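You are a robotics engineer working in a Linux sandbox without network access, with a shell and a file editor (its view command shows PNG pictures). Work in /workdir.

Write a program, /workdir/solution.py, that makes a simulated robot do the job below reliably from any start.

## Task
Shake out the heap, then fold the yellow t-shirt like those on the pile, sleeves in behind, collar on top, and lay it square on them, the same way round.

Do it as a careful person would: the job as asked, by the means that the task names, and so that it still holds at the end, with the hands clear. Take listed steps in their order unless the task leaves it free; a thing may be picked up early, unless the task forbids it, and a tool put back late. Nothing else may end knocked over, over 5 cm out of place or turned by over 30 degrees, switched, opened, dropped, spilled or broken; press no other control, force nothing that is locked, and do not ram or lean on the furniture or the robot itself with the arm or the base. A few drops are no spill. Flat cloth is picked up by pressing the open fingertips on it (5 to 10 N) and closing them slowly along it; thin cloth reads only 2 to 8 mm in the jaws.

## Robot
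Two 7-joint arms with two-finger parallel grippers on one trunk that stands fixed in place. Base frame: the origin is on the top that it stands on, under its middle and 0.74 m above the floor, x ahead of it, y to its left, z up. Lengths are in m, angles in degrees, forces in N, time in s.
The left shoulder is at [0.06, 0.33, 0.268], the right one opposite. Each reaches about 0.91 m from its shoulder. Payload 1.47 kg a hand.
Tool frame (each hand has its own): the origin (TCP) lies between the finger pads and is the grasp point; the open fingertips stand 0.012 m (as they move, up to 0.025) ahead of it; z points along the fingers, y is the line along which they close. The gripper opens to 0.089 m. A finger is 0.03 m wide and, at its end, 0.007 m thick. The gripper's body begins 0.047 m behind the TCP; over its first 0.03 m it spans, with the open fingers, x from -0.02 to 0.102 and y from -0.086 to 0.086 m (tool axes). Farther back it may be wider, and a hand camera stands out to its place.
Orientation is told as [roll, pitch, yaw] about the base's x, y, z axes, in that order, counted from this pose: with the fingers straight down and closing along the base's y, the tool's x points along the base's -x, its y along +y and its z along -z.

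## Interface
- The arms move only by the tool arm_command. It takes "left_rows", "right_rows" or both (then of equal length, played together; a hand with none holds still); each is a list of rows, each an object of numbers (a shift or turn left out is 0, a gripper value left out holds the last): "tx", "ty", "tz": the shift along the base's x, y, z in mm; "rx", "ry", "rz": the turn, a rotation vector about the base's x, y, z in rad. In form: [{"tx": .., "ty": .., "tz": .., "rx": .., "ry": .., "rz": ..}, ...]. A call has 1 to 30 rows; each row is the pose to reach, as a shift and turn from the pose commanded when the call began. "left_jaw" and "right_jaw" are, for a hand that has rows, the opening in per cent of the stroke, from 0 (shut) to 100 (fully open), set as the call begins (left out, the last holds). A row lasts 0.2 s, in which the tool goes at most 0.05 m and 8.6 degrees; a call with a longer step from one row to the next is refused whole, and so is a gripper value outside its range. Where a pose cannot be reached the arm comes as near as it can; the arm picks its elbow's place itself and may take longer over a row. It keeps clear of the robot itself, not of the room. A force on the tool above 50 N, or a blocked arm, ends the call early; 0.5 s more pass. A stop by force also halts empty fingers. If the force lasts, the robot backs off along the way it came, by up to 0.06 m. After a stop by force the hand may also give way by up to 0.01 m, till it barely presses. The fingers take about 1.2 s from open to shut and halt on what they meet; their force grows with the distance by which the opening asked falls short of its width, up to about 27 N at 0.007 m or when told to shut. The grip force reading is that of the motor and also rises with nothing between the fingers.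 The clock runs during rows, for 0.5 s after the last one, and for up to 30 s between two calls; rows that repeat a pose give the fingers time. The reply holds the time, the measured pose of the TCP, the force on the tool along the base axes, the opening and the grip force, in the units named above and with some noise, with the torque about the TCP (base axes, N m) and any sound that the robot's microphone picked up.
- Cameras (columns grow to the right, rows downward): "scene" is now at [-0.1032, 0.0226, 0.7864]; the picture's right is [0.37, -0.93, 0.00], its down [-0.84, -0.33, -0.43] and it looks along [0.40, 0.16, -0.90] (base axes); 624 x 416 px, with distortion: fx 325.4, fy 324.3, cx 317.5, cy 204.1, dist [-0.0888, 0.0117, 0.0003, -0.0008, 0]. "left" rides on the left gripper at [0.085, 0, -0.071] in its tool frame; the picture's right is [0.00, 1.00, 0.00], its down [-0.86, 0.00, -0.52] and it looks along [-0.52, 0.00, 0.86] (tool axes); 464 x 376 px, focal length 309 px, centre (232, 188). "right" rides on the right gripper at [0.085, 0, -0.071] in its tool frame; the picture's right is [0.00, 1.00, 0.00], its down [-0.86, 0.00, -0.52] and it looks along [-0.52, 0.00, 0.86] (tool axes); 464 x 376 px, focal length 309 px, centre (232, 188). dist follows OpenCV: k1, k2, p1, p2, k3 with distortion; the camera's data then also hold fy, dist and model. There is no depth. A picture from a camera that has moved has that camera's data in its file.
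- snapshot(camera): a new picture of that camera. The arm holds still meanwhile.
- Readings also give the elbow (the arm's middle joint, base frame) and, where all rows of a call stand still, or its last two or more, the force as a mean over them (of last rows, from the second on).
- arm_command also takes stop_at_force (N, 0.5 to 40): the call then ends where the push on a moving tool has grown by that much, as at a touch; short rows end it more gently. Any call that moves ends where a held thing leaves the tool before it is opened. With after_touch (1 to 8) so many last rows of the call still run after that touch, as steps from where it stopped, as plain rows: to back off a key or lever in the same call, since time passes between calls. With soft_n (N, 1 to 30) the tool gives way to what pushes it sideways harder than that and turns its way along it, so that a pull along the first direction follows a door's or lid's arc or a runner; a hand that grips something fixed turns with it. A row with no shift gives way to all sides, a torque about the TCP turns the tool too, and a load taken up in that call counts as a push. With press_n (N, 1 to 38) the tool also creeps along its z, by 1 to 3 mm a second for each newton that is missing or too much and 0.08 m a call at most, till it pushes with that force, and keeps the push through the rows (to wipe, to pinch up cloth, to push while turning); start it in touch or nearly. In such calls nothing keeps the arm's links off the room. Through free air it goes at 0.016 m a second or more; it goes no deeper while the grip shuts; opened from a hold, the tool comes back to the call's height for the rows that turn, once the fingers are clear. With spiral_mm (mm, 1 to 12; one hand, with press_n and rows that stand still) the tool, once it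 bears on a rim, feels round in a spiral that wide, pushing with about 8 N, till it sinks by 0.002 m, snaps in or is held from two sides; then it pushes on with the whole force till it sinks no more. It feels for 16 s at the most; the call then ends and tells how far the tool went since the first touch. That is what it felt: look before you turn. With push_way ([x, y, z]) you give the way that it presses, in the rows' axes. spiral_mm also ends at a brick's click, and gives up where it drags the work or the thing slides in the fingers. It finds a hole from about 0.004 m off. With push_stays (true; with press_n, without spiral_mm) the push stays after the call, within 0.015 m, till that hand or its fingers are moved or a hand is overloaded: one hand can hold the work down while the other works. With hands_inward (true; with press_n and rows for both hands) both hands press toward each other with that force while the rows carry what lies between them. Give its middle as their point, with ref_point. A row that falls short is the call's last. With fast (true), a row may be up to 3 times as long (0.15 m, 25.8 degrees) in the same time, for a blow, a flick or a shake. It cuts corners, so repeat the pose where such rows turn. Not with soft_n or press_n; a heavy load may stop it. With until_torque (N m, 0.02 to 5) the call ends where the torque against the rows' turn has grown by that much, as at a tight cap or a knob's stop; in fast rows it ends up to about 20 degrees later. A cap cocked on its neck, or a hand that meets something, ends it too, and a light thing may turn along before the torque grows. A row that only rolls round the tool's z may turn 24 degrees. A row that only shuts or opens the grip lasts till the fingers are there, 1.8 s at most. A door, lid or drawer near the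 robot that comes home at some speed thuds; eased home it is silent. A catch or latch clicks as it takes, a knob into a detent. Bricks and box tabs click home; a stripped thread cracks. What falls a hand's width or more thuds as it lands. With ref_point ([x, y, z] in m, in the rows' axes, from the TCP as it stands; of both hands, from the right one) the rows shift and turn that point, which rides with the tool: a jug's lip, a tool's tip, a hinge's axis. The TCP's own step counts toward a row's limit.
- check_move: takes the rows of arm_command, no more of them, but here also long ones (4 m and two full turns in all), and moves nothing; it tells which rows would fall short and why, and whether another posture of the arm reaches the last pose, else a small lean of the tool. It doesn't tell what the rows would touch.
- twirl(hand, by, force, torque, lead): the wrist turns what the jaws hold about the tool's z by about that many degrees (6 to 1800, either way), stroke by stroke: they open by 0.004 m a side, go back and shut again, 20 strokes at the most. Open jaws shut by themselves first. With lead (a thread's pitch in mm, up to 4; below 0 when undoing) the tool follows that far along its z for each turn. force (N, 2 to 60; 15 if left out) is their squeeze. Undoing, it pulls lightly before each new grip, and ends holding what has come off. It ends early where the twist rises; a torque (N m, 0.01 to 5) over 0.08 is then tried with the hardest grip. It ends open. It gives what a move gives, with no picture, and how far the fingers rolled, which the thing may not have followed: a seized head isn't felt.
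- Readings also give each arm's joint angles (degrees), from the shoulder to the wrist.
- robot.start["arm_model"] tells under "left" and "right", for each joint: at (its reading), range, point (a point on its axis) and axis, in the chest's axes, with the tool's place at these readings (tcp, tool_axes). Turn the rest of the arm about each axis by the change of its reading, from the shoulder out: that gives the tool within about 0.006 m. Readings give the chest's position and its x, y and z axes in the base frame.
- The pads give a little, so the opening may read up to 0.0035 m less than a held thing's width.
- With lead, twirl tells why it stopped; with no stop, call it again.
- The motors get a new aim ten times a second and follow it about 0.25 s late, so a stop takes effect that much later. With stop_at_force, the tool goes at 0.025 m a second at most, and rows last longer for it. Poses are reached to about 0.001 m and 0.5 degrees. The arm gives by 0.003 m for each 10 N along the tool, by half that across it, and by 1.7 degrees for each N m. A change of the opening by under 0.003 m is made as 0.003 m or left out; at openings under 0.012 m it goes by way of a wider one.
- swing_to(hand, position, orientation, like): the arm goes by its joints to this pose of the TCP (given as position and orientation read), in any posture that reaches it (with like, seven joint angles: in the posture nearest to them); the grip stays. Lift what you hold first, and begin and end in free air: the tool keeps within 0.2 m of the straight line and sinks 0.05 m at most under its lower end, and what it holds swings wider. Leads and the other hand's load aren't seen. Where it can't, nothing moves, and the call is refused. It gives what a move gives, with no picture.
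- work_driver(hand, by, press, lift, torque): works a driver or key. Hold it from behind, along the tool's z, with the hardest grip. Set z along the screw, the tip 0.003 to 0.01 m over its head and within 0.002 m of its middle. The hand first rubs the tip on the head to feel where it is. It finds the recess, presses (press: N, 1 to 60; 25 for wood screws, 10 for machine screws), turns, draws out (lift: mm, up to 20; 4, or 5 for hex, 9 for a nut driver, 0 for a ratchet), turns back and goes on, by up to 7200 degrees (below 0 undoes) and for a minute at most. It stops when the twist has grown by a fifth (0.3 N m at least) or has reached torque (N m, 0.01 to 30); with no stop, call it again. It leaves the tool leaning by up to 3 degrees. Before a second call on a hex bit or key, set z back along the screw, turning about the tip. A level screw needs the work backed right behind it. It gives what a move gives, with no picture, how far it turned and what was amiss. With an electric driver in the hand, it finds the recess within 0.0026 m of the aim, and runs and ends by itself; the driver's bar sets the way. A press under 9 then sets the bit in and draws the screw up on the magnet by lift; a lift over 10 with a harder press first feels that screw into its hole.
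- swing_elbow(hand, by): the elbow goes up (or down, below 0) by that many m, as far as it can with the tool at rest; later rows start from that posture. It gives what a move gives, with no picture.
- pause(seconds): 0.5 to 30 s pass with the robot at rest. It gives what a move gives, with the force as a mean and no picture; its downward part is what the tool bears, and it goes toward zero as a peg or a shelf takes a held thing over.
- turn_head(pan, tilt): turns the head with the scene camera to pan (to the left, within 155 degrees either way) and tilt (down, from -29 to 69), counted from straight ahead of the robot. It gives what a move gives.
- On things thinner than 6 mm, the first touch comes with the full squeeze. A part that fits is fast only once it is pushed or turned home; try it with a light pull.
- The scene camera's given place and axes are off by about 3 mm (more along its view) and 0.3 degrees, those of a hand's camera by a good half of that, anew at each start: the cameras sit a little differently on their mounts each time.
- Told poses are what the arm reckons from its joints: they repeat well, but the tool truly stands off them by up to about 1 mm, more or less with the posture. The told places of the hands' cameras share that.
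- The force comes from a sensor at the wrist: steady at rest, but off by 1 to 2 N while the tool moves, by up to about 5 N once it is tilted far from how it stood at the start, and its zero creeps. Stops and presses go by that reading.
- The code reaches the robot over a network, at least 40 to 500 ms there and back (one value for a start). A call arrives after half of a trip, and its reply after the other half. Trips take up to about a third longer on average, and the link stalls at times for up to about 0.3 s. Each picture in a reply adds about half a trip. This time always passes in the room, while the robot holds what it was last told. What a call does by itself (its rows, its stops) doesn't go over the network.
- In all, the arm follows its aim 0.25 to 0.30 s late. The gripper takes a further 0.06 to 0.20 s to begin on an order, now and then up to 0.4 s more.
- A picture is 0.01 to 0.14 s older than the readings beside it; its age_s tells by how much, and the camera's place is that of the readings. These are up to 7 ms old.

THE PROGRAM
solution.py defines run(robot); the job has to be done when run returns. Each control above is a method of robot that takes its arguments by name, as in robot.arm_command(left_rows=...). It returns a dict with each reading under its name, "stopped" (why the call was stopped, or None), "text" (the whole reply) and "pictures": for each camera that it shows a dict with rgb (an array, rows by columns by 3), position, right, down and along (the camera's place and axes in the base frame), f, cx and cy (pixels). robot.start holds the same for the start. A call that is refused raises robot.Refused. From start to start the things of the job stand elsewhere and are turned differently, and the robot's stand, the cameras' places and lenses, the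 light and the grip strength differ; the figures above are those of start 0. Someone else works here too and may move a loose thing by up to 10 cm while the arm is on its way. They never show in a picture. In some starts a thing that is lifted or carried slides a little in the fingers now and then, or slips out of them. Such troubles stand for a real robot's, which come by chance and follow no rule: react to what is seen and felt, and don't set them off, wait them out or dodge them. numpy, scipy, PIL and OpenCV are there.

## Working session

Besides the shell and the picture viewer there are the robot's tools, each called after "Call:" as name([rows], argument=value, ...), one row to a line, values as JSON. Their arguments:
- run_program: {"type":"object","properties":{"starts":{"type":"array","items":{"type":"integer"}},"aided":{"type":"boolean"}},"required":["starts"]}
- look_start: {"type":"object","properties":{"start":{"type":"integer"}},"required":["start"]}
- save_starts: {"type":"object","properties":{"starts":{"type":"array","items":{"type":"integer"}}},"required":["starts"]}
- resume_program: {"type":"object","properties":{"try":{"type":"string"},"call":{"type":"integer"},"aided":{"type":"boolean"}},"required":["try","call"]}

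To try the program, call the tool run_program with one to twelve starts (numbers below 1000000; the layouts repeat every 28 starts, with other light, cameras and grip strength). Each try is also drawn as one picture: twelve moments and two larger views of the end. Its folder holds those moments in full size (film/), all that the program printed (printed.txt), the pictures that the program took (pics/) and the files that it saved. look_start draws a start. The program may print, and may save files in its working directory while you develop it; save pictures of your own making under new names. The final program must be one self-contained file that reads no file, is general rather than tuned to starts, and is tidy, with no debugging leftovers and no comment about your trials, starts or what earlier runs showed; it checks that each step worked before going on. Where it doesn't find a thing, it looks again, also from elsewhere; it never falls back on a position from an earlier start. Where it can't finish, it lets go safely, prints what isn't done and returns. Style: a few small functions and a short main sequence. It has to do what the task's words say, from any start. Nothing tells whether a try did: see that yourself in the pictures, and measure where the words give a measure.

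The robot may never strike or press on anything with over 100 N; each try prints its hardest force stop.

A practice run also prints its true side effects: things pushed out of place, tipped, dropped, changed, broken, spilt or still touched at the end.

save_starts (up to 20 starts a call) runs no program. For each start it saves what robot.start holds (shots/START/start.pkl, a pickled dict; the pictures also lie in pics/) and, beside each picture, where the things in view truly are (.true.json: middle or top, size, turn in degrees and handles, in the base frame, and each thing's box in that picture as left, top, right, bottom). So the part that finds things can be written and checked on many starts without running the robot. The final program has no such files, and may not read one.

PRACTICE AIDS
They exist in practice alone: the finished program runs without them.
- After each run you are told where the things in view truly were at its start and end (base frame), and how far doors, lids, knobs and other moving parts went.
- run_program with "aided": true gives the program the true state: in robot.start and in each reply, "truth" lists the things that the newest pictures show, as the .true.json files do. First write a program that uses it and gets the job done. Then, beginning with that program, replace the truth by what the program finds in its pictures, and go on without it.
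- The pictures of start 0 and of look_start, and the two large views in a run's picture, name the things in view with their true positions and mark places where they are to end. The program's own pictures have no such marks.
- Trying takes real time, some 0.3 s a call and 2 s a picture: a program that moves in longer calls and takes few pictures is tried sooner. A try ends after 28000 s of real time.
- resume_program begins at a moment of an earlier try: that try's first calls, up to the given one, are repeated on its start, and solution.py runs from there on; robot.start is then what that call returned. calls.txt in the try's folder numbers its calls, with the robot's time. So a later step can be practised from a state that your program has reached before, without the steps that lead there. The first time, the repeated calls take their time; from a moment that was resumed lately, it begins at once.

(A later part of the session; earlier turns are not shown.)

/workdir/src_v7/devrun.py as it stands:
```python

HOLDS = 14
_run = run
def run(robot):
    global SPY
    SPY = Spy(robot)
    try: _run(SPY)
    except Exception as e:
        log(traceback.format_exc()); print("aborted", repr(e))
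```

```bash
cd /workdir && cat src/d_steps.py src/e_main.py; cat tmp/sub.py tmp/build.sh
```

```text
# ---------------------------------------------------------------- holding and laying

def plan_lay(site, span, hang, options, folded=False, angle_cost=lambda angle: 0):
    """Where to lay cloth that hangs from the hands: the pose at which they end, facing away from the robot,
    and the sense in which they get there. Each option is a sense and the spots that are to be pinched next.
    Folded cloth has to lie level and be let go right at the table."""
    lying = site.cloth_cost + folded * (400 * site.drape + 2 * lack(site.from_edge, 0, 0.06))
    ending = lack(site.from_edge, 0, 0.04) + folded * lack(site.from_pile, 0.075, 0.012).clip(max=12)
    plans = []
    for sense, next_spots in options:
        covered = lattice(-sense * np.linspace(0, hang, 7), np.linspace(-0.17, 0.17, 9))
        terms = [(lying, covered), (10 * site.drape, covered[-2:]),
                 (ending, lattice([0], np.linspace(-span, span, 9) / 2))]
        for hand, spots in zip(HANDS, next_spots):
            track = lattice(-sense * np.linspace(-0.03, hang, 6), [SIDE[hand] * span / 2])
            terms += [(site.pinch_cost[hand], spots), (2 * site.hand_cost[hand], track)]
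        pose, cost = cheapest_pose(terms, (0.4, 0.0), 0.36, 0.01, np.arange(-70, 71, 5),
                                   lambda angle: 0.15 * (angle / 60) ** 4 + angle_cost(angle))
        plans.append((cost, pose, sense))
    return min(plans, key=lambda plan: plan[0])[1:]


def hover_over(arms, pinches, line, ends):
    """Bring the hands above their pinches, turned so that the wrists can follow the pair to this line
    and over these ends, and so that the cameras are out of the way; False if they cannot get there."""
    left, right = (pinches[hand][:2] for hand in HANDS)
    turning = line - 90 - wrap(azimuth(left - right) - 90)

    def strain(hand, turn):
        start = wrist_turn(hand, pinches[hand], turn)
        bearings = [azimuth(end + SIDE[hand] * unit(line) * length(left - right) / 2 - SHOULDER[hand][:2])
                    for end in ends]
        most = max(abs(start), *(abs(start + turning + wrap(turn - start - bearing)) for bearing in bearings))
        camera = pinches[hand][:2] + 0.1 * unit(turn)
        crowded = min(length(camera - (left + right) / 2) + 0.05, length(camera)) < 0.1
        return most + 60 * crowded + 1000 * (most > 168)

    choices = product(*(pinches[hand][2] + np.array([90, -90]) for hand in HANDS))
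    for turns in sorted(choices, key=lambda turns: sum(map(strain, HANDS, turns))):
        if sum(map(strain, HANDS, turns)) < 1000 and all(
                arms.swing(hand, [*pinches[hand][:2], HOVER, turn, 0, 0])
                and arms.can_reach(hand, [*pinches[hand][:2], 0.005, turn, 0, 0]) for hand, turn in zip(HANDS, turns)):
            return True
        arms.park()
    return False


def bring_hand(arms, site, spot, turns):
    """Bring the better placed hand above the spot, with its camera toward one of these sides; gives that hand."""
    for hand in sorted(HANDS, key=lambda hand: at(site.hand_cost[hand], spot)):
        for turn in sorted(turns, key=lambda turn: abs(wrist_turn(hand, spot, turn))):
            if arms.swing(hand, [*spot, HOVER, turn, 0, 0]):
                return hand
    raise Setback("no hand can get there")


def pinch(arms, site, shirt, spots, opening, two_layers=None):
    """Press the open fingertips on the cloth and close them along it, again if they catch too little.
    One hand may be named that has to catch two layers."""
    for tries_left in (2, 1, 0):
        heights = {hand: at(site.floor, spot) + 0.008 for hand, spot in spots.items()}
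        arms.move({hand: [*spot, heights[hand]] for hand, spot in spots.items()}, jaw=opening)
        arms.stay(spots, 7 if max(heights.values()) < 0.025 else 24, press_n=8)
        arms.stay(spots, 4, jaw=0, press_n=8)
        least = {hand: (0.0042 if hand == two_layers else 0.0017) * bool(tries_left) for hand in spots}
        spots = {hand: spot + 0.006 * unit(azimuth(centre_of(shirt.mask) - spot)) for hand, spot in spots.items()
                 if not arms.holds(hand) or arms.reading[hand + "_finger_gap"] < least[hand]}
        if not spots:
            return
        arms.stay(spots, 1, jaw=opening)
        arms.shift(spots, [0, 0, 0.04])
    raise Setback("the fingers did not catch the cloth")


def take(arms, site, shirt, pinches, line, ends, opening, two_layers=None):
    arms.stay(HANDS, 1, jaw=opening)
    if not hover_over(arms, pinches, line, ends):
        site.bar(pinches)
        raise Setback("the hands cannot get to the cloth")
    site.check_unmoved()
    pinch(arms, site, shirt, {hand: pinches[hand][:2] for hand in HANDS}, opening, two_layers)


def check_held(arms):
    if not all(map(arms.holds, HANDS)):
        raise Setback("the cloth slipped out of the fingers")


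def pull_taut(arms, most, force):
    """Draw the hands apart until the cloth between them pulls, then ease off."""
    check_held(arms)
    arms.raise_elbows()
    middle, line, span = arms.pair()
    if most > span:
        arms.carry([[*middle, line, most]], step=0.01, stop_at_force=force)
        middle, line, span = arms.pair()
        arms.carry([[*middle, line, span - 0.008]])


def shake(arms):
    swing = np.array([*unit(arms.pair()[1] - 90) * 0.03, 0, 0, 0, 0])
    strokes = (1, 1, -1, -1, 1, 1, -1, -1, 0, 0, 0)
    arms.play({hand: [arms.way[hand] + stroke * swing for stroke in strokes] for hand in HANDS}, fast=True)
    check_held(arms)


def let_go(arms, way):
    """Open a little and stroke on, which lays the pinched ridges flat, then rise."""
    arms.stay(HANDS, 1, jaw=25)
    arms.shift(HANDS, [*way * 0.035, 0], step=0.015)
    arms.shift(HANDS, [0, 0, 0.04], step=0.02)
    withdraw(arms, HANDS)


def withdraw(arms, hands):
    """Open the fingers wide and rise clear of everything, as far as the arms can."""
    with suppress(Setback):
        arms.move({hand: [*arms.way[hand][:2], max(arms.way[hand][2], HOVER)] for hand in hands}, jaw=100)


def lay(arms, site, pose, sense, hang):
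    """Let the cloth come to rest, touch its lower edge down and draw the hands down and away, toward the pose.
    They clear the pile and stay level with each other, so that the cloth is not pulled askew."""
    middle, _, span = arms.pair()
    along, way = -sense * np.linspace(hang, 0, int(hang / 0.005)), sense * unit(pose[2])
    swept = place(pose, lattice(along, np.linspace(span / 2, -span / 2, 16)))
    ground = at(site.drape, swept).reshape(-1, 2, 8).max(axis=2).mean(axis=1)
    room = at(site.from_pile, np.hstack([swept, swept + 0.02 * way])).min(axis=1)
    hanging = hang - np.r_[0, np.cumsum(np.hypot(np.diff(along), np.diff(ground)))]
    heights = np.maximum(ground + hanging + np.minimum(hanging, 0.02), np.interp(room, (0.028, 0.045), (0.07, 0.01)))
    path = [[*place(pose, (along[step], 0)), heights[step]] for step in np.flatnonzero(hanging > -0.004)[::-6][::-1]]
    arms.carry([[*path[0][:2], max(middle[2], path[0][2]), pose[2] + 90]], step=0.045)
    arms.stay(HANDS, 8)
    arms.carry(path, step=0.045)
    check_held(arms)
    let_go(arms, way)


def draw_out(arms, site, hand):
    """Lay cloth that hangs from one hand down in a long strip across a free part of the table."""
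    terms = [(site.pinch_cost[hand], lattice([-0.03, 0.03], [0.2 * side])) for hand, side in SIDE.items()]
    pose, _ = cheapest_pose([*terms, (site.cloth_cost, lattice([-0.06, 0.06], np.linspace(-0.2, 0.2, 9)))],
                            STAGE, 0.24, 0.02, np.arange(-60, 61, 10))
    start, end = place(pose, [(0, -0.15 * SIDE[hand]), (0, 0.21 * SIDE[hand])])
    arms.move({hand: [[*arms.way[hand][:2], HIGH], [*start, HIGH]]})
    arms.raise_elbows()
    arms.move({hand: [[*start, 0.38], [*end, at(site.floor, end) + 0.02]]})


def put_down(arms, site):
    """Let go of whatever is held. Cloth that hangs is first laid on the table; tells whether there was any."""
    arms.sync(HANDS)
    hanging = [hand for hand in HANDS if arms.holds(hand) and arms.way[hand][2] > 0.04]
    for hand in sorted(HANDS, key=lambda hand: hand in hanging[:1]):
        with suppress(Setback):
            if hand in hanging[:1]:
                draw_out(arms, site, hand)
        with suppress(Setback):
            arms.stay([hand], 1, jaw=max(40, min(arms.reading[hand + "_finger_gap"] * 1100, 100)))
            arms.shift([hand], [0, 0, 0.03])
        withdraw(arms, [hand])
        arms.park([hand])
    return bool(hanging)


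def pluck(arms, site, shirt):
    """Take the shirt with one hand and draw it out, so that it leaves the pile and its corners come apart."""
    rim = GRID[np.abs(depth_inside(shirt.mask) - 0.014) < CELL]
    spot = rim[at(np.minimum(*site.pinch_cost.values()), rim).argmin()]
    if lies_on_pile(site, shirt):
        spot = place(site.pile, (0.04, 0))
    hand = bring_hand(arms, site, spot, closing_way(site, spot, 90)[2] + np.array([90, -90]))
    pinch(arms, site, shirt, {hand: spot}, 35)
    arms.shift([hand], [0, 0, 0.1])
    put_down(arms, site)


# ---------------------------------------------------------------- shaking out

Laid = namedtuple("Laid", "corners hem_holds")   # where the held corners lie; how often in a row they were the hem's


def tips_of(mask):
    """The corners of the mask's outline and how pointed each is: 0 on a straight edge, 1 at a right angle."""
    border = GRID[tuple(contour_of(mask)[:, 0, ::-1].T)]
    walked = np.cumsum(length(border - np.roll(border, 1, axis=0)))
    sharpness = (0.52 - at(blur(mask, 0.016), border)) / 0.24
    tips = [sharpness.argmax()]
    for index in np.argsort(-sharpness):
        apart = np.abs(walked[tips] - walked[index])
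        if sharpness[index] > 0.3 and (np.minimum(apart, walked[-1] - apart) > 0.058).all():
            tips.append(index)
    return border[tips], sharpness[tips]


def grain_of(shirt):
    """The way in which most of the cloth's folds run."""
    slope_x, slope_y = np.gradient(blur(np.log(shirt.view.sum(axis=-1) + 10), 0.002))
    slopes = (slope_x + 1j * slope_y)[depth_inside(shirt.mask) > 0.012]
    return 90 + np.angle(np.sum(slopes ** 2 / (np.abs(slopes) + 1e-9)), deg=True) / 2


def by_hands(site, first, second):
    """The two spots shared out between the hands, and what that costs."""
    options = []
    for left, right in ((first, second), (second, first)):
        crossed = lack(-abs(wrap(azimuth(left[:2] - right[:2]) - 95)), -60, 40)
        cost = at(site.pinch_cost["left"], left[:2]) + at(site.pinch_cost["right"], right[:2]) + crossed
        options.append(({"left": left, "right": right}, float(cost)))
    return min(options, key=lambda option: option[1])


def hem_likeness(mask, first, second):
    """How well the cloth from these two tips inward fills a strip as wide as the hem, from 0 to 1."""
    span = length(first - second)
    edge = np.array([*(first + second) / 2, azimuth(first - second) + 90])
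    points = lattice(np.arange(-0.035, 0.16, 0.01), np.arange(-0.07, span + 0.07, 0.01) - span / 2)
    strip = (points[..., 0] > 0) & (np.abs(points[..., 1]) < span / 2)
    cloth = at(mask, place(edge, points * (np.sign(local(edge, centre_of(mask))[0]), 1)))
    return (cloth & strip).sum() / (cloth | strip).sum() - 2 * max(abs(span - 0.3) - 0.03, 0)


def choose_corners(site, shirt, held, hem):
    """A spot at a corner for each hand, and whether these look like the hem's. Of a heap the pointed ends
    of its folds are taken. Once the shirt has hung open from the held corners, the tips that hung lowest
    are true corners. Where the hem is thought to be, the tips near it come first."""
    tips, sharpness = tips_of(shirt.mask)
    drop, kept = np.zeros(len(tips)), np.zeros(len(tips), bool)
    if held is not None:
        drop = np.abs(local([*held[0], azimuth(held[0] - held[1])], tips)[:, 1])
        kept = length(tips[:, None] - held).min(axis=1) < 0.07
    trust = np.maximum(1 + (drop - drop.max()) / 0.1, 0.4 * kept)
    if hem is not None:
        trust, kept = np.clip(1.5 - length(tips[:, None] - hem).min(axis=1) / 0.1, 0, 1), np.zeros_like(kept)
    grain, options = grain_of(shirt), []
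    for pair in map(list, combinations(range(len(tips)), 2)):
        between = np.subtract(*tips[pair])
        spots, cost = by_hands(site, *(centre_of(shirt.mask & (length(GRID - tip) < 0.028)) for tip in tips[pair]))
        if hem is not None or drop.max() > 0.17:
            likeness = max(hem_likeness(shirt.mask, *tips[pair]), 0.8 * (hem is not None and trust[pair].min() > 0.6))
            merit = (5 * max(likeness, 0.5) + 0.5 * sharpness[pair].clip(max=1).sum()
                     - 2 * abs(length(between) - WIDTH) - lack(-cost, -2, 2))
        else:
            likeness, one_fold = 0, np.cos(np.radians(2 * (azimuth(between) - grain))) ** 2 * (length(between) < 0.27)
            merit = ((length(between) / WIDTH) ** 3 + 3 * sharpness[pair].clip(max=0.67).sum() - 1.5 * one_fold
                     - lack(-cost, -9, 3))
        if length(between) > 0.19:
            options.append((merit + 1.5 * trust[pair].sum() - 9 * kept[pair].all(), spots, likeness > 0.75))
    if not options:
        raise Setback("no two corners lie far enough apart")
    return max(options, key=lambda option: option[0])[1:]


def closing_way(site, spot, line):
    """The pinch at this spot: the fingers close along the line unless one would land on the pile."""
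    terms = [(lack(site.from_pile, 0.04, 0.02), lattice([-0.025, 0.025], [-0.012, 0.012]))]
    return cheapest_pose(terms, spot, 0, 1, line + np.arange(-90, 90, 15),
                         lambda angle: 0.3 * np.sin(np.radians(angle - line)) ** 2)[0]


def lift_and_shake(arms, site, shirt, spots):
    """Lift the shirt by these spots and shake it. Gives the sense of laying that would turn it over."""
    between = spots["left"] - spots["right"]
    line, room = azimuth(between), between * max(0.183 / length(between) - 1, 0) / 2
    pinches = {hand: closing_way(site, spots[hand] + SIDE[hand] * room, line) for hand in HANDS}
    take(arms, site, shirt, pinches, 90, [STAGE], 35)
    middle, line, _ = arms.pair()
    toward = centre_of(shirt.mask) - middle[:2]
    arms.carry([[*middle[:2], middle[2] + 0.04, line], [*middle[:2] + 0.6 * toward, 0.1 + length(toward), line],
                [*STAGE, HIGH, np.clip(line, 70, 110)]])
    pull_taut(arms, 0.6, 2.0)
    shake(arms)
    return np.sign(toward @ unit(line - 90))


def shake_out(arms, site, shirt, laid, flat, face):
    """Shake the shirt by two corners and lay it down so that the next hold is in reach. Held by the hem it is
    laid front up; where its face is not clear, it is turned over every second time."""
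    hem = laid.corners if 0 < laid.hem_holds < 4 else None
    if flat is not None and (face or not laid.hem_holds):
        hem = place(flat, HEM_CORNERS)
    spots, is_hem = choose_corners(site, shirt, laid.corners, hem)
    turning = lift_and_shake(arms, site, shirt, spots)
    span = arms.pair()[2]
< truncated lines 286-298 >
...rn Laid(place(pose, [(0, span / 2), (0, -span / 2)]), (laid.hem_holds + 1) * is_hem)


# ---------------------------------------------------------------- folding

def find_flat(site, shirt):
    """If the shirt lies about spread out: the pose of the place for the fold across, pointing to the collar,
    and the face that is up, "front" or "back", if that is clear."""
    if area_of(shirt.mask) < 0.62 * AREA:
        return None, None
    fits = []
    for scale in (0.85, 0.92, 0.99):
        pose, match = fit_outline(shirt.mask, [line * (scale, 1) for line in FLAT_OUTLINE], 0.064, site.table)
        seam, clearness = find_seam(shirt.view, shirt.mask, pose, 0.22 * scale - 0.065)
        if match > 0.45 and clearness > 0.68:
            fits.append((1 + match, np.array([*place(pose, (seam[0] - SEAM_TO_FOLD, 0)), pose[2]]), "front"))
        elif match > 0.45 and area_of(shirt.mask) > 0.73 * AREA:
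            fits.append((match, pose, "back" if match > 0.68 and clearness < 0.48 else None))
    return max(fits, key=lambda fit: fit[0], default=(0, None, None))[1:]


def reach_over_pile(site, first, across):
    """How far the arms reach to lay a crease there, the first hand holding the collar's end."""
    return max(length(place(site.pile, (0.085 if hand == first else -0.1, across)) - SHOULDER[hand][:2])
               for hand in HANDS)


def collar_hand(site):
    """The hand that can best hold the collar's end while the shirt is laid across the pile."""
    def cost(hand):
        reach = max(reach_over_pile(site, hand, across) for across in (-CREASE, CREASE))
        return (wrap(site.pile[2] - 180 + 90 * SIDE[hand]) / 100) ** 4 + lack(-reach, -0.7, 0.12)
    return min(HANDS, key=cost)


def crease_sides(site):
    """The long sides of the pile on which the hands may end: the nearer one, and the other if it is in easy reach."""
    reach = {side: reach_over_pile(site, collar_hand(site), side * CREASE) for side in (-1, 1)}
    return [side for side in reach if reach[side] < 0.72 or reach[side] <= reach[-side]]


def crease_spots(side, first, fold=0):
    """Where each hand holds a side crease of the shirt folded in half."""
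    return np.array([(fold + (0.185 if hand == first else 0.012), side * CREASE) for hand in HANDS])


def middle_pinches(site, shirt, flat):
    """A pinch on the fold across near each side edge."""
    pinches = []
    for side, edge in zip((-1, 1), extent(shirt.mask, flat, 1, -0.03, 0.015)):
        spots = place(flat, [(0, side * across) for across in np.linspace(0.1, min(side * edge - 0.019, 0.143), 20)])
        pinches.append(np.array([*spots[max((at(site.from_edge, spots) > 0.028).sum() - 1, 0)], flat[2]]))
    return by_hands(site, *pinches)


def fold_in_half(arms, site, shirt, flat):
    """Lift the shirt by its middle and lay it down with the collar's half on top; gives the way to the collar."""
    pinches, _ = middle_pinches(site, shirt, flat)
    left, right = (pinches[hand][:2] for hand in HANDS)
    sense = -np.sign(unit(azimuth(left - right) - 90) @ unit(flat[2]))
    hang, first = 0.215, collar_hand(site)
    held_at = (0.03, local(flat, (left + right) / 2)[1])
    options = [(sense, -sense * (crease_spots(side, first) - held_at)) for side in crease_sides(site)]
    pose, _ = plan_lay(site, length(left - right), hang, options, True,
                       lambda angle: (wrap(angle + 90 * sense + 90 * SIDE[first] - 90) / 85) ** 6)
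    take(arms, site, shirt, pinches, pose[2] + 90, [pose[:2], place(pose, (-sense * hang, 0))], 50)
    middle, line, _ = arms.pair()
    arms.carry([[*middle[:2], hang + 0.1, line]], step=0.03)
    pull_taut(arms, WIDTH, 1.5)
    lay(arms, site, pose, sense, hang)
    return azimuth(-sense * unit(pose[2]))


def find_half(site, shirt, heading):
    """The pose of the fold below the collar, pointing to it, if the shirt lies in half with the collar on top."""
    if not 0.38 < area_of(shirt.mask) / AREA < 0.64:
        return None
    pose, match = fit_outline(shirt.mask, HALF_OUTLINE, 0.16, site.table, heading + np.arange(-40, 41, 4))
    seam, clearness = find_seam(shirt.view, shirt.mask, pose, SEAM_TO_FOLD)
    half = np.array([*place(pose, (0, 0.8 * seam[1])), pose[2]])
    fold, top = extent(shirt.mask, half, 0, 0, CREASE)
    return half if match > 0.5 and clearness > 0.65 and abs(top - fold - PILE_LENGTH) < 0.028 else None


def slide_pile(arms, site, by):
    """Push the board sideways with the open fingertips."""
    way = np.sign(by) * unit(site.pile[2] + 90)
    start, before = site.pile[:2] - way * (BOARD_WIDTH / 2 + 0.045), site.pile
    hand = bring_hand(arms, site, start, [azimuth(-way)])
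    arms.move({hand: [*start, -0.009]}, jaw=100, step=0.03)
    arms.shift([hand], [*way * (abs(by) + 0.03), 0], step=0.01)
    arms.shift([hand], [*-way * 0.03, 0])
    withdraw(arms, [hand])
    arms.park()
    site.pile = before + [*way * abs(by), 0]
    site.measure_pile()
    site.slid += local(before, site.pile[:2])[1]


def pile_slide(site, shirt):
    """How far the pile has to be drawn sideways for the arms to reach its far side; 0 if cloth lies in the way."""
    reach = {side: reach_over_pile(site, collar_hand(site), side * CREASE) for side in (-1, 1)}
    near, excess = min(reach, key=reach.get), max(reach.values()) - 0.82
    by = near * min(1.1 * excess, 0.14)
    swept = place(site.pile, lattice(np.linspace(-0.14, 0.14, 15), np.linspace(0, by + near * 0.13, 15)))
    return by if excess > 0.03 and not at(shirt.mask, swept).any() else 0


def lay_on_pile(arms, site, shirt, half):
    """Lift the half by a side crease, turn its other side under on the pile and lay the rest over it."""
    site.measure_pile()
    first = collar_hand(site)
    side = min((-1, 1), key=lambda side: lack(-reach_over_pile(site, first, side * CREASE), -0.62, 0.1) + sum(
        at(site.pinch_cost[hand], spot) for hand, spot in zip(HANDS, place(half, crease_spots(side, first)))))
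    spots = crease_spots(side, first, extent(shirt.mask, half, 0, side * CREASE, 0.02)[0])
    along = spots[:, 0].mean() - extent(shirt.mask, half, 0, 0, CREASE)[1] / 2 + 0.013
    line = 90 + wrap(site.pile[2] + 90 * SIDE[first] - 180)
    path = [[*place(site.pile, (along, side * across)), PILE_TOP + height, line - side * twist]
            for across, height, twist in WAY_OVER_PILE]
    pinches = {hand: np.array([*place(half, spot), half[2] + 90]) for hand, spot in zip(HANDS, spots)}
    take(arms, site, shirt, pinches, line, [np.array(point[:2]) for point in path], 50, first)
    middle, start_line, _ = arms.pair()
    inward = -side * unit(half[2] + 90)
    arms.carry([[*middle[:2] + inward * 0.06, middle[2] + 0.2, start_line], [*middle[:2] + inward * 0.08, 0.41]],
               step=0.03)
    arms.raise_elbows()
    arms.carry(path[:1])
    shake(arms)
    arms.stay(HANDS, 8)
    arms.carry(path[1:], step=0.02)
    let_go(arms, side * unit(site.pile[2] + 90))
    arms.park()
    pat_flat(arms, site, -side)


def pat_flat(arms, site, side):
    """Press down the crease that was turned under, which stands higher than the pinched one."""
    spots = place(site.pile, [(-0.015, side * 0.068), (-0.05, side * 0.064)])
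    hand = bring_hand(arms, site, spots[0], site.pile[2] + np.array([90, -90]))
    for spot in spots:
        arms.move({hand: [[*spot, PILE_TOP + 0.065], [*spot, PILE_TOP + 0.015]]}, jaw=60)
        arms.stay([hand], 7, press_n=7)
        arms.shift([hand], [0, 0, 0.055])
    withdraw(arms, [hand])


# ---------------------------------------------------------------- finishing

def lies_on_pile(site, shirt):
    return area_of(shirt.mask) < 0.42 * AREA and (site.from_pile[shirt.mask] < 0.04).mean() > 0.75


def as_packet(site, shirt):
    """The shirt seen at the height at which it lies on the pile."""
    view = from_above(shirt.picture, PILE_TOP + 0.018)
    return Shirt(filled(contour_of(is_yellow(view, site))), view, shirt.picture)


def jutting(site, packet):
    """Where cloth sticks out most from the packet's sides or bottom: a pose on the pile's edge that points
    outward, and by how much."""
    found = []
    for turn, half, offsets in ((90, PILE_WIDTH / 2, np.arange(-0.08, 0.096, 0.006)),
                                (180, PILE_LENGTH / 2, np.arange(-0.084, 0.085, 0.006)),
                                (270, PILE_WIDTH / 2, np.arange(-0.095, 0.08, 0.006))):
        pose = site.pile + [0, 0, turn]
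        edge = np.array([extent(packet.mask, pose, 0, offset, 0.004)[1] for offset in offsets])
        beyond = edge - np.clip(np.percentile(edge, 40), half - 0.006, half + 0.015)
        offset = offsets[beyond > beyond.max() - 0.002]
        found.append((beyond.max(), np.array([*place(pose, (half, offset[len(offset) // 2])), pose[2]])))
    return max(found, key=lambda jut: jut[0])


def tuck_in(arms, site, pose, by):
    """Scoop cloth that sticks out there back over the pile's edge with the closed fingers."""
    start, edge, brink, end = place(pose, [(by + 0.035, 0), (0.016, 0), (0.006, 0), (-0.007, 0)])
    hand = bring_hand(arms, site, start, pose[2] + np.array([90, -90]))
    arms.stay([hand], 1, jaw=0)
    arms.move({hand: [*start, PILE_TOP - 0.006]})
    arms.move({hand: [[*edge, PILE_TOP - 0.004], *([*spot, PILE_TOP + 0.005] for spot in (brink, end, start))]},
              step=0.01)
    arms.move({hand: [*start, HOVER]})
    withdraw(arms, [hand])


def roughness(packet, where):
    """The depth of the strongest shading there that is finer than the packet's rounding."""
    brightness, cloth = np.log(packet.view[..., :2].sum(axis=-1) + 10), depth_inside(packet.mask)
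    smooth = blur(brightness * (cloth > 0.004), 0.006) / (blur(cloth > 0.004, 0.006) + 1e-6)
    return np.percentile(np.abs(blur(brightness, 0.0015) - smooth)[where & (cloth > 0.007)], 99.3)


def flaws(site, packet):
    """The packet's measures, each as a share of what a neat fold allows."""
    points = local(site.pile, GRID[packet.mask])
    ends = np.array([extent(packet.mask, site.pile, 0, across, 0.02) for across in (-0.045, 0.045)])
    sides = np.array([extent(packet.mask, site.pile, 1, along, 0.02) for along in (-0.07, 0, 0.06)])
    off = np.r_[ends * (-1, 1) - PILE_LENGTH / 2, sides * (-1, 1) - PILE_WIDTH / 2]
    corners = [(ends[:, 0].mean(), side) for side in sides.mean(axis=0)]
    seam, clearness = find_seam(packet.view, packet.mask, site.pile, PILE_LENGTH / 2 - 0.07)
    off_collar = length((local(site.pile, GRID) - seam - (0.07, 0)) / (0.085, 0.078)) > 1
    return {"edges": max(np.abs(off).max(), site.from_pile[packet.mask].max()) / 0.025,
            "size": np.abs(off.sum(axis=1)).max() / 0.025,
            "cloth sticking out": jutting(site, packet)[0] / 0.015,
            "corners": max(length(points - corner).min() for corner in corners) / 0.035,
            "collar": max(abs(seam[1] - sides[2].mean()) / 0.025, 0.4 / max(clearness, 0.1)),
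            "wrinkles": roughness(packet, off_collar) / 0.1}


def square_up(arms, site, shirt):
    """Tuck in what sticks out of the shirt on the pile; gives the flaws that it then has."""
    for _ in range(3):
        by, pose = jutting(site, as_packet(site, shirt))
        if not 0.01 < by < 0.028:
            break
        tuck_in(arms, site, pose, by)
        shirt = site.look()
    return flaws(site, as_packet(site, shirt))


# ---------------------------------------------------------------- the job

def fold(arms, site):
    """Look, take the step that the shirt's state calls for, and look again. A packet that is only just
    neat is folded anew while there are holds to spare. Gives the flaws of the packet that is left."""
    laid, heading, setbacks = Laid(None, 0), None, 0
    for holds_left in range(HOLDS, -1, -1):
        try:
            shirt = site.look()
            if lies_on_pile(site, shirt):
                found = square_up(arms, site, shirt)
                if holds_left < 9 or max(found.values()) < np.interp(holds_left, (9, HOLDS - 10), (1, 0.9)):
                    return found
            if not holds_left:
                break
            half = None if heading is None else find_half(site, shirt, heading)
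            flat, face = find_flat(site, shirt)
            if lies_on_pile(site, shirt) or setbacks >= 2:
                laid, heading = Laid(None, 0), None
                pluck(arms, site, shirt)
            elif half is not None and pile_slide(site, shirt):
                slide_pile(arms, site, pile_slide(site, shirt))
            elif half is not None:
                lay_on_pile(arms, site, shirt, half)
            elif face == "front" and middle_pinches(site, shirt, flat)[1] < 5:
                laid, heading = Laid(None, 0), fold_in_half(arms, site, shirt, flat)
            else:
                laid, heading = shake_out(arms, site, shirt, laid, flat, face), None
            setbacks = 0
        except Setback as problem:
            print("Trying again:", problem)
            setbacks += 1
            if put_down(arms, site):
                laid = Laid(None, 0)
    return None


def run(robot):
    arms = Arms(robot)
    try:
        site = Site(arms)
        found = fold(arms, site)
        if abs(site.slid) > 0.015:
            slide_pile(arms, site, -site.slid)
            found = found and flaws(site, as_packet(site, site.look()))
        if not found:
            raise Setback("the shirt could not be folded")
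        if max(found.values()) > 1:
            raise Setback("the shirt lies on the pile, but not neatly: " + max(found, key=found.get))
        print("Done: the shirt lies folded on the pile.")
    except Setback as problem:
        withdraw(arms, HANDS)
        print("Not done:", problem)
def sub(path, old, new):
    s=open(path).read(); assert s.count(old)==1,(path,old,s.count(old)); open(path,'w').write(s.replace(old,new))
def swap(path, start, end, new):
    s=open(path).read(); i=s.index(start); j=s.index(end,i+1) if end else len(s); open(path,'w').write(s[:i]+new+s[j:])
A,B,C,D,E,H='src/a_base.py','src/b_arms.py','src/c_see.py','src/d_steps.py','src/e_main.py','src/harness.py'
#!/bin/bash
# usage: build.sh exp|dev|final
cd /workdir
case $1 in
 exp) cat src/{a_base,b_arms,c_see,d_steps,harness,exp}.py > solution.py;;
 dev) cat src/{a_base,b_arms,c_see,d_steps,e_main,harness,devrun}.py > solution.py;;
 final) cat src/{a_base,b_arms,c_see,d_steps,e_main}.py > solution.py;;
esac
cat src/{a_base,b_arms,c_see,d_steps}.py > tmp/m.py; [ -f src/e_main.py ] && cat src/e_main.py >> tmp/m.py
python3 -m py_compile solution.py && wc -l solution.py
[ "$1" = exp2 ] && cat src/{a_base,b_arms,c_see,d_steps,e_main,harness,exp2,devrun}.py > solution.py && python3 -m py_compile solution.py
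true
[ "$1" = res ] && cat src/{a_base,b_arms,c_see,d_steps,e_main,harness,$2,res}.py > solution.py && python3 -m py_compile solution.py
true
[ "$1" = with ] && cat src/{a_base,b_arms,c_see,d_steps,e_main,harness,stereo,$2,devrun}.py > solution.py && python3 -m py_compile solution.py
true
```

```bash
cd /workdir && sed -n '/^def shake_out/,/^# ---/p' src/d_steps.py; cat src/harness.py src/devrun.py; cat tmp/t_pairs.py; ls tmp | head -150; ls runs | tail -30
```

```text
def shake_out(arms, site, shirt, laid, flat, face):
    """Shake the shirt by two corners and lay it down so that the next hold is in reach. Held by the hem it is
    laid front up; where its face is not clear, it is turned over every second time."""
    hem = laid.corners if 0 < laid.hem_holds < 4 else None
    if flat is not None and (face or not laid.hem_holds):
        hem = place(flat, HEM_CORNERS)
    spots, is_hem = choose_corners(site, shirt, laid.corners, hem)
    turning = lift_and_shake(arms, site, shirt, spots)
    span = arms.pair()[2]
    hang, senses, is_hem = 0.26 if span > 0.37 else 0.4, [1, -1], is_hem and span < 0.32
    if is_hem:
        turn_over = face == "back" if face else laid.hem_holds == 2
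        senses = [(turning if turn_over else -turning) if face or laid.hem_holds else 1]
        next_spots = np.array([(0.165 - 0.025 * senses[0] * turning, 0.125)])
    elif 0.37 < span < 0.45:
        next_spots = np.array([(hang - 0.025, 0.11), (hang - 0.025, 0.19)])
    else:
        next_spots = np.array([(hang - 0.04, 0.06), (0, span / 2)])
    options = [(sense, [next_spots * (-sense, side) for side in SIDE.values()]) for sense in senses]
    pose, sense = plan_lay(site, span, hang, options)
    lay(arms, site, pose, sense, hang)
    return Laid(place(pose, [(0, span / 2), (0, -span / 2)]), (laid.hem_holds + 1) * is_hem)


# ---------------------------------------------------------------- folding

# ================================================================ practice harness
import os, time, pickle, traceback
LOG = open("log.txt", "w"); T0 = time.time(); START = int(os.getcwd().split("start")[-1]) if "start" in os.getcwd() else 0
class Spy:
    def __init__(s, r): s.r = r; s.start = r.start; s.Refused = r.Refused; s.t = 0; s.truth = r.start.get("truth"); s.n = 0; s.all = {}
    def __getattr__(s, name):
        def call(**k):
            s.n += 1
            try: rep = getattr(s.r, name)(**k)
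            except s.r.Refused as e:
                log("REFUSED", name, rnd(k) if name == "swing_to" else "", e); raise
            s.t = rep.get("time_s", s.t)
            if name == "snapshot" and rep.get("truth"):
                for t in rep["truth"]: s.all[t["name"]] = t
                s.truth = list(s.all.values())
            extra = [l for l in rep["text"].splitlines() if not l.startswith(("time_s", "left_", "right_", "chest", "head", "left joints", "right joints", "truth", "every row", "taken")) and "changed by as much" not in l]
            if extra and name != "snapshot": log("  TEXT", name, str(extra)[:400])
            return rep
        return call
SPY = None
def log(*a): print("[%d %.0f r%.0f]" % (SPY.n, SPY.t, time.time() - T0), *a, file=LOG, flush=True)
def rnd(v):
    if isinstance(v, dict): return {k: rnd(x) for k, x in v.items()}
    if isinstance(v, (list, tuple)): return [rnd(x) for x in v]
    if isinstance(v, (np.ndarray, float, np.floating)): return np.round(np.asarray(v, float), 3).tolist() if np.size(v) < 30 else "..."
    return v
def state(arms, tag):
    L = arms.reading
    log(tag, *["%s %s gap=%.4f F=%s q=%s |" % (h[0], np.round(arms.way[h], 3).tolist(), L[h + "_finger_gap"], L[h + "_wrist_force"], np.round(L[h + "_joint angles"]).astype(int).tolist()) for h in HANDS])
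def truth(name="yellow t-shirt"):
    for t in SPY.truth or []:
        if t["name"] == name: return t
def traced(name, before=False, after=False):
    f = globals()[name]
    def g(*a, **k):
        if before: state(a[0], "before " + name)
        r = f(*a, **k)
        if after: state(a[0], "after " + name)
        if not before and not after: log(name, "->", rnd(r))
        return r
    globals()[name] = g
for n in ("plan_lay", "find_flat", "find_half", "fit_outline", "find_seam", "middle_pinches", "choose_corners", "flaws", "jutting"): traced(n)
for n in ("pinch", "pull_taut"): traced(n, after=True)
for n in ("let_go", "put_down"): traced(n, before=True)
_re = Arms.raise_elbows
def raise_elbows(arms):
    q = [np.round(arms.reading[h + "_joint angles"][:4]).tolist() for h in HANDS]; _re(arms)
    p = [np.round(arms.reading[h + "_joint angles"][:4]).tolist() for h in HANDS]
    if p != q: log("elbows", q, p)
Arms.raise_elbows = raise_elbows
_stay = Arms.stay
def stay(arms, hands, rows, **k):
    _stay(arms, hands, rows, **k)
    if k.get("jaw") == 0: log("closed", {h: (arms.reading[h + "_finger_gap"], round(arms.way[h][2], 3)) for h in hands})
Arms.stay = stay
_init = Setback.__init__
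def init(self, *a): _init(self, *a); log("SETBACK", a, [f.name + ":%d" % f.lineno for f in traceback.extract_stack()[-7:-1]])
Setback.__init__ = init
LOOKS = []
_look = Site.look
def look(site, *a, **k):
    shirt = _look(site, *a, **k); t = truth()
    log("LOOK", len(LOOKS), "area %.2f" % (area_of(shirt.mask) / AREA), "pile", rnd(site.pile), {k: t[k] for k in ("top_z", "lies_open")} if t else "",
        [(u["name"].split()[-2][:4], u["centre"][:2], round(u["yaw"] + 90)) for u in SPY.truth or [] if u["name"] != "yellow t-shirt" and "yaw" in u])
    LOOKS.append(dict(shirt=np.packbits(shirt.mask), picture=dict(shirt.picture), truth=SPY.truth, pile=site.pile, table=np.packbits(site.table), call=SPY.n, pinches=None))
    pickle.dump(LOOKS, open("looks.pkl", "wb"))
    return shirt
Site.look = look
_take = take
def take(arms, site, shirt, pinches, *a, **k):
    log("TAKE", rnd(pinches), rnd(a[0])); LOOKS[-1]["pinches"] = pinches; LOOKS[-1]["pile2"] = site.pile; pickle.dump(LOOKS, open("looks.pkl", "wb"))
    return _take(arms, site, shirt, pinches, *a, **k)

HOLDS = 22
_run = run
def run(robot):
    global SPY
    SPY = Spy(robot)
    try: _run(SPY)
    except Exception as e:
        log(traceback.format_exc()); print("aborted", repr(e))
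import sys,re; sys.path.insert(0,'/workdir/tmp')
from t_see import *
from collections import Counter
def label(L,p):
    t=ty(L); C=np.array([*t['own_corners'],t['neck']])[:,:2]; nm=[]
    for h in HANDS:
        dd=length(C-p[h][:2]); nm.append(['H0','H1','S0','S1','N'][dd.argmin()] if dd.min()<0.06 else '?')
    return '+'.join(nm)
old=Counter(); new=Counter()
for pat in sys.argv[1:]:
  for d in sorted(glob.glob('/workdir/runs/'+pat)):
    Ls=pickle.load(open(d+'/looks.pkl','rb')); txt=open(d+'/log.txt').read().split(' LOOK ')[1:]
    for i in range(1,len(Ls)):
        L,T,PT=Ls[i],txt[i],txt[i-1]
        if 'choose_corners' not in T or not L['pinches'] or not L['truth'] or area_of(unpack(L['shirt']))<0.55*AREA: continue
        laid=Laid(None,0)
        g=re.search(r'after pull_taut l \[([^\]]*)\].*\| r \[([^\]]*)\]',PT); p=re.search(r'plan_lay -> \[\[([^\]]*)\]',PT)
        if g and p and 'choose_corners' in PT and 'SETBACK' not in PT:
            span=length(np.subtract(*[list(map(float,g.group(k).split(',')[:2])) for k in (1,2)]))
            laid=Laid(place(np.array(eval(p.group(1))),[(0,span/2),(0,-span/2)]),int(bool(re.search(r'choose_corners.*True',PT)) and span<0.32))
        s=site_from(L); sh=reshirt(L,s); flat,face=find_flat(s,sh)
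        hem = laid.corners if 0 < laid.hem_holds < 4 else None
        if flat is not None and (face or not laid.hem_holds): hem = place(flat, HEM_CORNERS)
        try: sp,ish=choose_corners(s,sh,laid.corners,hem)
        except Setback: continue
        a,b=label(L,L['pinches']),label(L,sp); k=lambda x:''.join(sorted(y[0] for y in x.split('+')))
        first=i==1
        old[first,k(a)]+=1; new[first,k(b)]+=1
        if a!=b or (first and not ish): print(d[-12:],i,'a%.2f'%(area_of(sh.mask)/AREA),a,'->',b,ish,face,flat is not None,laid.hem_holds,flush=True)
print(sorted(old.items())); print(sorted(new.items()))
a.png
b.png
build.sh
col.py
counter
draw_lay.py
ds.py
e.py
e1.py
e2.py
e3.py
e4.py
e5.py
e6.py
exp.py
fake.py
feat.py
feat0.pkl
feat1.pkl
fit.py
fit2.py
fit3.py
fit4.py
fit5.py
fit_table.py
gen0.pkl
gen1.pkl
geo.py
heap.pkl
heaps0.pkl
heaps1.pkl
layouts.json
lib0.py
lib1.py
lib2.py
looks.py
m.py
m0.png
m18.png
m27.png
m9.png
mk_gen.py
mk_looks.py
mont.py
o0.png
o16.png
outl.py
p.png
p0.png
p1.png
p1.txt
p2.png
p2.txt
packets.py
q3.py
rows.py
seen.pkl
seq.py
shots.py
st.py
sub.py
t_477.py
t_after_hem.py
t_cache.py
t_cc.py
t_clear.py
t_col.py
t_collar.py
t_corner.py
t_cuff.py
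t_face.py
t_face2.py
t_feas.py
t_ff.py
t_fl.py
t_flat.py
t_flatq.py
t_flaw.py
t_h.py
t_h2.py
t_half.py
t_half2.py
t_heap.py
t_heap2.py
t_heap3.py
t_hem.py
t_hem2.py
t_jut.py
t_land.py
t_m2.py
t_margin.py
t_pairs.py
t_pile.py
t_plan.py
t_pol.py
t_pol2.py
t_q.py
t_reach.py
t_rec.py
t_seam.py
t_see.py
t_tab.py
t_var.py
t_zoom.py
037_start434
037_start438
037_start439
037_start442
037_start446
038_start423
039_start448
039_start450
039_start452
039_start455
039_start459
039_start460
039_start467
039_start468
039_start469
039_start472
039_start473
039_start474
040_start476
040_start477
040_start478
040_start479
040_start480
040_start481
040_start482
040_start483
040_start484
040_start485
040_start486
040_start487
```

```bash
cd /workdir && ls -t tmp/*.py | head -12; for f in $(ls -t tmp/*.py | head -8); do echo "=== $f"; [ $f != tmp/m.py ] && cat $f; done
```

```text
tmp/fit5.py
tmp/fit4.py
tmp/fit3.py
tmp/fit2.py
tmp/feat.py
tmp/fit.py
tmp/mk_gen.py
tmp/m.py
tmp/e.py
tmp/t_cuff.py
tmp/t_m2.py
tmp/t_margin.py
=== tmp/fit5.py
import sys; sys.path.insert(0,'tmp')
exec(open('tmp/fit3.py').read().split("print('now'")[0])
for A in (15,20):
  for s in (0.15,0.2):
    for y in (0.2,0.35):
      for ss in (0,0.5):
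        print(A,s,y,ss,ev(lambda ft,c,f:A*max(ft['old']+s*ft['outfar4']+y*(ft['sym']-1),0.62)+ss*ft['ssum']-lack(-c,-3,2.5)+1.5*ft['trust']-k2(ft,f)))
for k in ('SS','HH','HSside','HN','NS'):
    print(k,[np.percentile([r[0]['old']+0.2*r[0]['outfar4']+0.35*(r[0]['sym']-1) for f in F if f['kind']==k for r in f['rows'] if r[1]==y],q).round(2) for y,q in((1,[0,2,10,50]),(0,[50,90,97,100]))])
=== tmp/fit4.py
import sys; sys.path.insert(0,'tmp')
from t_see import *
from fit import F,W
G={g['name']:g for g in pickle.load(open('tmp/gen0.pkl','rb'))+pickle.load(open('tmp/gen1.pkl','rb'))}
lk=lambda v,w,s:(max(w-v,0)/s)**2
mer=lambda ft,c,f:15*max(ft['old']+0.15*ft['outfar4'],.7)+.5*ft['ssum']-lk(-c,-3,2.5)+1.5*ft['trust']-9*ft['k2']
M=[]
for f in F:
    if f['kind']!='SS': continue
    z=np.array([mer(ft,c,f) for ft,y,c,_ in f['rows']]); y=np.array([r[1] for r in f['rows']])
    if y.any() and (~y).any(): M.append((z[y].max()-z[~y].max(),f,np.where(y,z,-99).argmax(),np.where(~y,z,-99).argmax()))
ims=[]
for m_,f,a,b in sorted(M,key=lambda x:x[0])[:12]:
    g=G[f['name']]; L=dict(shirt=g['mask'],pile=g['pile'],picture=g['picture'],truth=None,pinches=None); im=tile(L,f['name']+' %.2f'%m_); c=centre_of(unpack(g['mask']))
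    P=lambda p:tuple(np.rint(((c-p)/0.0022+136)[::-1]).astype(int).tolist())
    for j,col in((a,(0,255,0)),(b,(0,0,255))):
        ft=f['rows'][j][0]; cv2.line(im,*[P(g['tips'][t]) for t in f['rows'][j][3]],col,1); print(f['name'],'good' if j==a else 'bad ',{k:round(float(ft[k]),2) for k in('old','outfar4','ssum','smin','trust','sym','far','straight')},round(f['rows'][j][2],1))
    ims.append(im)
cv2.imwrite('tmp/a.png',np.vstack([np.hstack(ims[i:i+6]) for i in (0,6)]))
=== tmp/fit3.py
import sys; sys.path.insert(0,'tmp')
from fit import *
lack=lambda v,w,s:(max(w-v,0)/s)**2
def ev(mer,show=False):
    T=defaultdict(list); marg=[]
    for f in F:
        if not any(r[1] for r in f['rows']): continue
        z=np.array([mer(ft,c,f) for ft,y,c,_ in f['rows']]); y=np.array([r[1] for r in f['rows']]); k=f['kind']+('1' if W(f)<1 else '')
        T[k].append(y[z.argmax()])
        if k=='SS1' and (~y).any(): marg.append((round(z[y].max()-z[~y].max(),2),f['name']))
    rest=[h for k,v in T.items() if k[-1]!='1' for h in v]
    return {k:'%d/%d'%(sum(v),len(v)) for k,v in T.items() if len(v)>10}, '%d/%d'%(sum(rest),len(rest)), [float(m[0]) for m in sorted(marg)[:5]]
k2=lambda ft,f:9*ft['k2']*(f['kind']!='HH')
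print('now',ev(lambda ft,c,f:5*max(ft['old'],.5)+.5*ft['ssum']-.2*ft['dspan']-lack(-c,-2,2)+1.5*ft['trust']-k2(ft,f)))
for A in (10,15,20):
  for s in (0.1,0.15,0.2):
    for tol in (3,):
      for fl in (0.7,):
       for tr in (1.5,):
        print(A,s,tol,ev(lambda ft,c,f:A*max(ft['old']+s*ft['outfar4'],fl)+.5*ft['ssum']-lack(-c,-tol,2.5)+tr*ft['trust']-k2(ft,f)))
for k in ('SS','HH','HSside','HN','NS'):
    print(k,[np.percentile([r[0]['old']+0.15*r[0]['outfar4'] for f in F if f['kind']==k for r in f['rows'] if r[1]==y],q).round(2) for y,q in((1,[0,2,10,50]),(0,[50,90,97,100]))])
=== tmp/fit2.py
import sys; sys.path.insert(0,'tmp')
from fit import *
for cur in (['old','outfar','outnear','trust'],['old','outfar','outnear','trust','k2_short','k2_long'],['old','outfar','outnear','trustS','k2_short','ssum'],['old','outfar','outnear','trust','ssum','dspan','k2_short']):
    print(cv(cur)); print('    ',dict(zip(cur+['none'],fit(*prep(cur,F))[0].round(2).tolist())))
cur=['old','outfar','outnear','trustS']; X,M,Y,w=prep(cur,F); b,_=fit(X,M,Y,w); z=np.where(M,X@b,-1e9)
for f,zz,y in zip(F,z,Y):
    j=zz[:-1].argmax()
    if f['kind']=='SS' and not y[j]: print(f['name'],y[:-1].any(),f['rows'][j][3],[r[3] for r in f['rows'] if r[1]],round(zz[j]-zz[y].max(),1))
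=== tmp/feat.py
import sys; sys.path.insert(0,'/workdir/tmp')
from t_see import *
part=int(sys.argv[1]); G=pickle.load(open('tmp/gen%d.pkl'%part,'rb')); out=[]
U,V=np.arange(-0.1,0.5,0.01),np.arange(-0.3,0.301,0.01); PTS=lattice(U,V); u,v=PTS[...,0],np.abs(PTS[...,1])
for g in G:
    mask=unpack(g['mask']); tips,sharp=g['tips'],g['sharp']; depth=depth_inside(mask); cen=centre_of(mask); tot=area_of(mask)/1e-4
    held=place(g['pose'],[(0,g['span']/2),(0,-g['span']/2)]); kept=length(tips[:,None]-held).min(axis=1)<0.08
    drop=np.abs(local(g['pose'],tips)[:,0]); rows=[]
    for (a,b),c in g['cost'].items():
        sp=length(tips[a]-tips[b])
        if sp<0.19: continue
        edge=np.array([*(tips[a]+tips[b])/2,azimuth(tips[a]-tips[b])+90])
        if local(edge,cen)[0]<0: edge[2]+=180
        cl=at(mask,place(edge,PTS)); strip=(u>0)&(v<sp/2)
        near=(u>-0.04)&(u<0.16)&(v<sp/2+0.07); near2=(u<0.24)
        T=(u>0)&((u<0.4)&(v<0.15)|(u>0.26)&(u<0.38)&(v<0.22))
        chord=np.linspace(tips[a],tips[b],12)[1:-1]; k=kept[[a,b]].sum(); S=g['span']
        f=dict(like=(cl&strip&near).sum()/((cl|strip)&near).sum(), like2=(cl&strip&near2).sum()/((cl|strip)&near2).sum(),
          dspan=min(abs(sp-0.3),0.2)*10, long=max(sp-0.33,0)*10, short=max(0.27-sp,0)*10, smin=sharp[[a,b]].min().clip(max=1), ssum=sharp[[a,b]].clip(max=1).sum(),
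          straight=np.abs(at(depth,chord)).mean()*50, behind=(cl&(u<-0.015)).sum()/tot*5, sym=(cl&cl[:,::-1]).sum()/tot, T=(cl&T).sum()/(tot+T.sum()-(cl&T).sum()),
          far=u[cl].max()*5, off=abs(local(edge,cen)[1])*10, cdist=local(edge,cen)[0]*10, outnear=(cl&(u<0.2)&(v>0.17)).sum()/tot*10, outfar=(cl&(u>0.2)&(v>0.15)).sum()/tot*10,
          k2_short=(k==2)*(S<0.315), k2_long=(k==2)*(S>=0.315), k1_short=(k==1)*(S<0.315), k1_mid=(k==1)*(0.315<=S<0.39), k1_long=(k==1)*(S>=0.39), k0_long=(k==0)*(S>=0.39), k0_mid=(k==0)*(0.315<=S<0.39),
          trust=np.maximum(1+(drop-drop.max())/0.1,0.4*kept)[[a,b]].sum(), trustS=np.maximum(1+(drop-drop.max())/0.1,0.4*kept)[[a,b]].sum()*(S>0.39), outfar2=min((cl&(u>0.2)&(v>0.15)).sum()/tot*10,1), outfar3=(cl&(u>0.24)&(v>0.15)).sum()/tot*10, outfar4=(cl&(u>0.22)&(v>sp/2)).sum()/tot*10,outmid=(cl&(u<0.22)&(v>sp/2+0.02)).sum()/tot*10, k2=k==2, old=hem_likeness(mask,tips[a],tips[b]), dropmax=drop[[a,b]].max()-drop.max())
        d=length(tips[[a,b]][:,None]-g['C'][:2]); y=max(d[0,0],d[1,1])<0.06 or max(d[0,1],d[1,0])<0.06
        rows.append((f,y,c,(a,b)))
    k=''.join(sorted(x[0] for x in g['prev'])); k+=('diag' if g['span']>0.42 else 'side')*(k=='HS')
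    out.append(dict(name=g['name'],kind=k,rows=rows,folded=g['folded'],area=g['area'],i=g['i']))
pickle.dump(out,open('tmp/feat%d.pkl'%part,'wb'))
=== tmp/fit.py
import pickle,numpy as np,sys
from scipy.optimize import minimize
from collections import defaultdict
F=[f for f in pickle.load(open('tmp/feat0.pkl','rb'))+pickle.load(open('tmp/feat1.pkl','rb')) if f['rows']]
W=lambda f:0.25 if f['kind']=='SS' and f['i']==1 or f['kind']=='HH' and f['folded'] else 1
def prep(names,S):
    n=max(len(f['rows']) for f in S); X=np.zeros((len(S),n+1,len(names)+1)); M=np.zeros((len(S),n+1),bool); Y=M.copy()
    for j,f in enumerate(S):
        for r,(ft,y,c,_) in enumerate(f['rows']): X[j,r,:-1]=[ft[k] for k in names]; M[j,r]=True; Y[j,r]=y
        X[j,n,-1]=1; M[j,n]=True; Y[j,n]=not Y[j].any()
    return X,M,Y,np.array([W(f) for f in S])
def fit(X,M,Y,w,l2=0.03):
    def L(b):
        z=np.where(M,X@b,-1e9); z-=z.max(1,keepdims=True); e=np.exp(z); p=e/e.sum(1,keepdims=True); q=(e*Y+1e-30*Y); q/=q.sum(1,keepdims=True)
        return -(w*np.log((p*Y).sum(1)+1e-12)).sum()+l2*(b[:-1]**2).sum(), ((p-q)[...,None]*X*w[:,None,None]).sum((0,1))+2*l2*np.r_[b[:-1],0]
    r=minimize(L,np.zeros(X.shape[2]),jac=True,method='L-BFGS-B'); return r.x,r.fun
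def cv(names):
    X,M,Y,w=prep(names,F); fold=np.array([hash(int(f['name'].split('_')[1].split(':')[0]))%5 for f in F]); hit=np.zeros(len(F)); ll=0
    for k in range(5):
        t=fold!=k; b,_=fit(X[t],M[t],Y[t],w[t]); z=np.where(M,X@b,-1e9)[~t]; hit[~t]=Y[~t][np.arange((~t).sum()),z[:,:-1].argmax(1)]
        e=np.exp(z-z.max(1,keepdims=True)); ll-=(w[~t]*np.log((e*Y[~t]).sum(1)/e.sum(1)+1e-9)).sum()
    has=~Y[:,-1]; T=defaultdict(list)
    for f,h,a in zip(F,hit,has):
        if a: T[f['kind']+('1' if W(f)<1 else '')].append(h)
    return ll,{k:'%d/%d'%(sum(v),len(v)) for k,v in T.items()}
if __name__=='__main__':
    allf=list(F[0]['rows'][0][0]); cur=[]
    print('old',cv(['old','ssum','dspan']))
    for _ in range(9):
        sc=sorted((cv(cur+[n])[0],n) for n in allf if n not in cur); cur.append(sc[0][1]); print(cur[-1],round(sc[0][0]),[(n,round(s)) for s,n in sc[1:3]],cv(cur)[1],flush=True)
        print('    ',dict(zip(cur+['none'],fit(*prep(cur,F))[0].round(2).tolist())))
=== tmp/mk_gen.py
import sys,re; sys.path.insert(0,'/workdir/tmp')
from t_see import *
part=int(sys.argv[1]); out=[]
for j,d in enumerate(sorted(glob.glob('/workdir/runs/*_start*'))):
    if j%2!=part or d.split('/')[-1]<'013': continue
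    try: Ls=pickle.load(open(d+'/looks.pkl','rb')); txt=open(d+'/log.txt').read().split(' LOOK ')[1:]
    except Exception: continue
    for i in range(1,min(len(Ls),len(txt))):
        L,P,PT=Ls[i],Ls[i-1],txt[i-1]
        if not L['truth'] or abs(L['picture']['along'][2])<0.95: continue
        try: t=ty(L)
        except IndexError: continue
        if area_of(unpack(L['shirt']))<0.42*AREA: continue
        g=re.search(r'after pull_taut l \[([^\]]*)\].*\| r \[([^\]]*)\]',PT); p=re.search(r'plan_lay -> \[\[([^\]]*)\], (-?1)',PT)
        if not('choose_corners' in PT and g and p and 'SETBACK' not in PT): continue
        span=length(np.subtract(*[list(map(float,g.group(k).split(',')[:2])) for k in (1,2)])); pose=np.array(eval(p.group(1)))
        s=site_from(L); sh=reshirt(L,s); C=np.array([*t['own_corners'],t['neck']])[:,:2]
        prev='?'
        if P['truth'] and P['pinches']:
            PC=np.array([*ty(P)['own_corners'],ty(P)['neck']])[:,:2]
            prev=[(['H0','H1','S0','S1','N'][dd.argmin()] if dd.min()<0.06 else '?') for dd in (length(PC-P['pinches'][h][:2]) for h in HANDS)]
        tips,sharp=tips_of(sh.mask); sp=[centre_of(sh.mask&(length(GRID-t)<0.028)) for t in tips]
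        cost={(a,b):by_hands(s,sp[a],sp[b])[1] for a,b in combinations(range(len(tips)),2)}
        out.append(dict(name=d.split('/')[-1].replace('start','')+':%d'%i,i=i,mask=np.packbits(sh.mask),table=L['table'],pile=L['pile'],C=C,span=span,pose=pose,sense=int(p.group(2)),prev=prev,tips=tips,sharp=sharp,cost=cost,area=area_of(sh.mask)/AREA,
            picture=L['picture'],folded='choose_corners' not in txt[i]))
pickle.dump(out,open('/workdir/tmp/gen%d.pkl'%part,'wb')); print(len(out))
=== tmp/m.py
```

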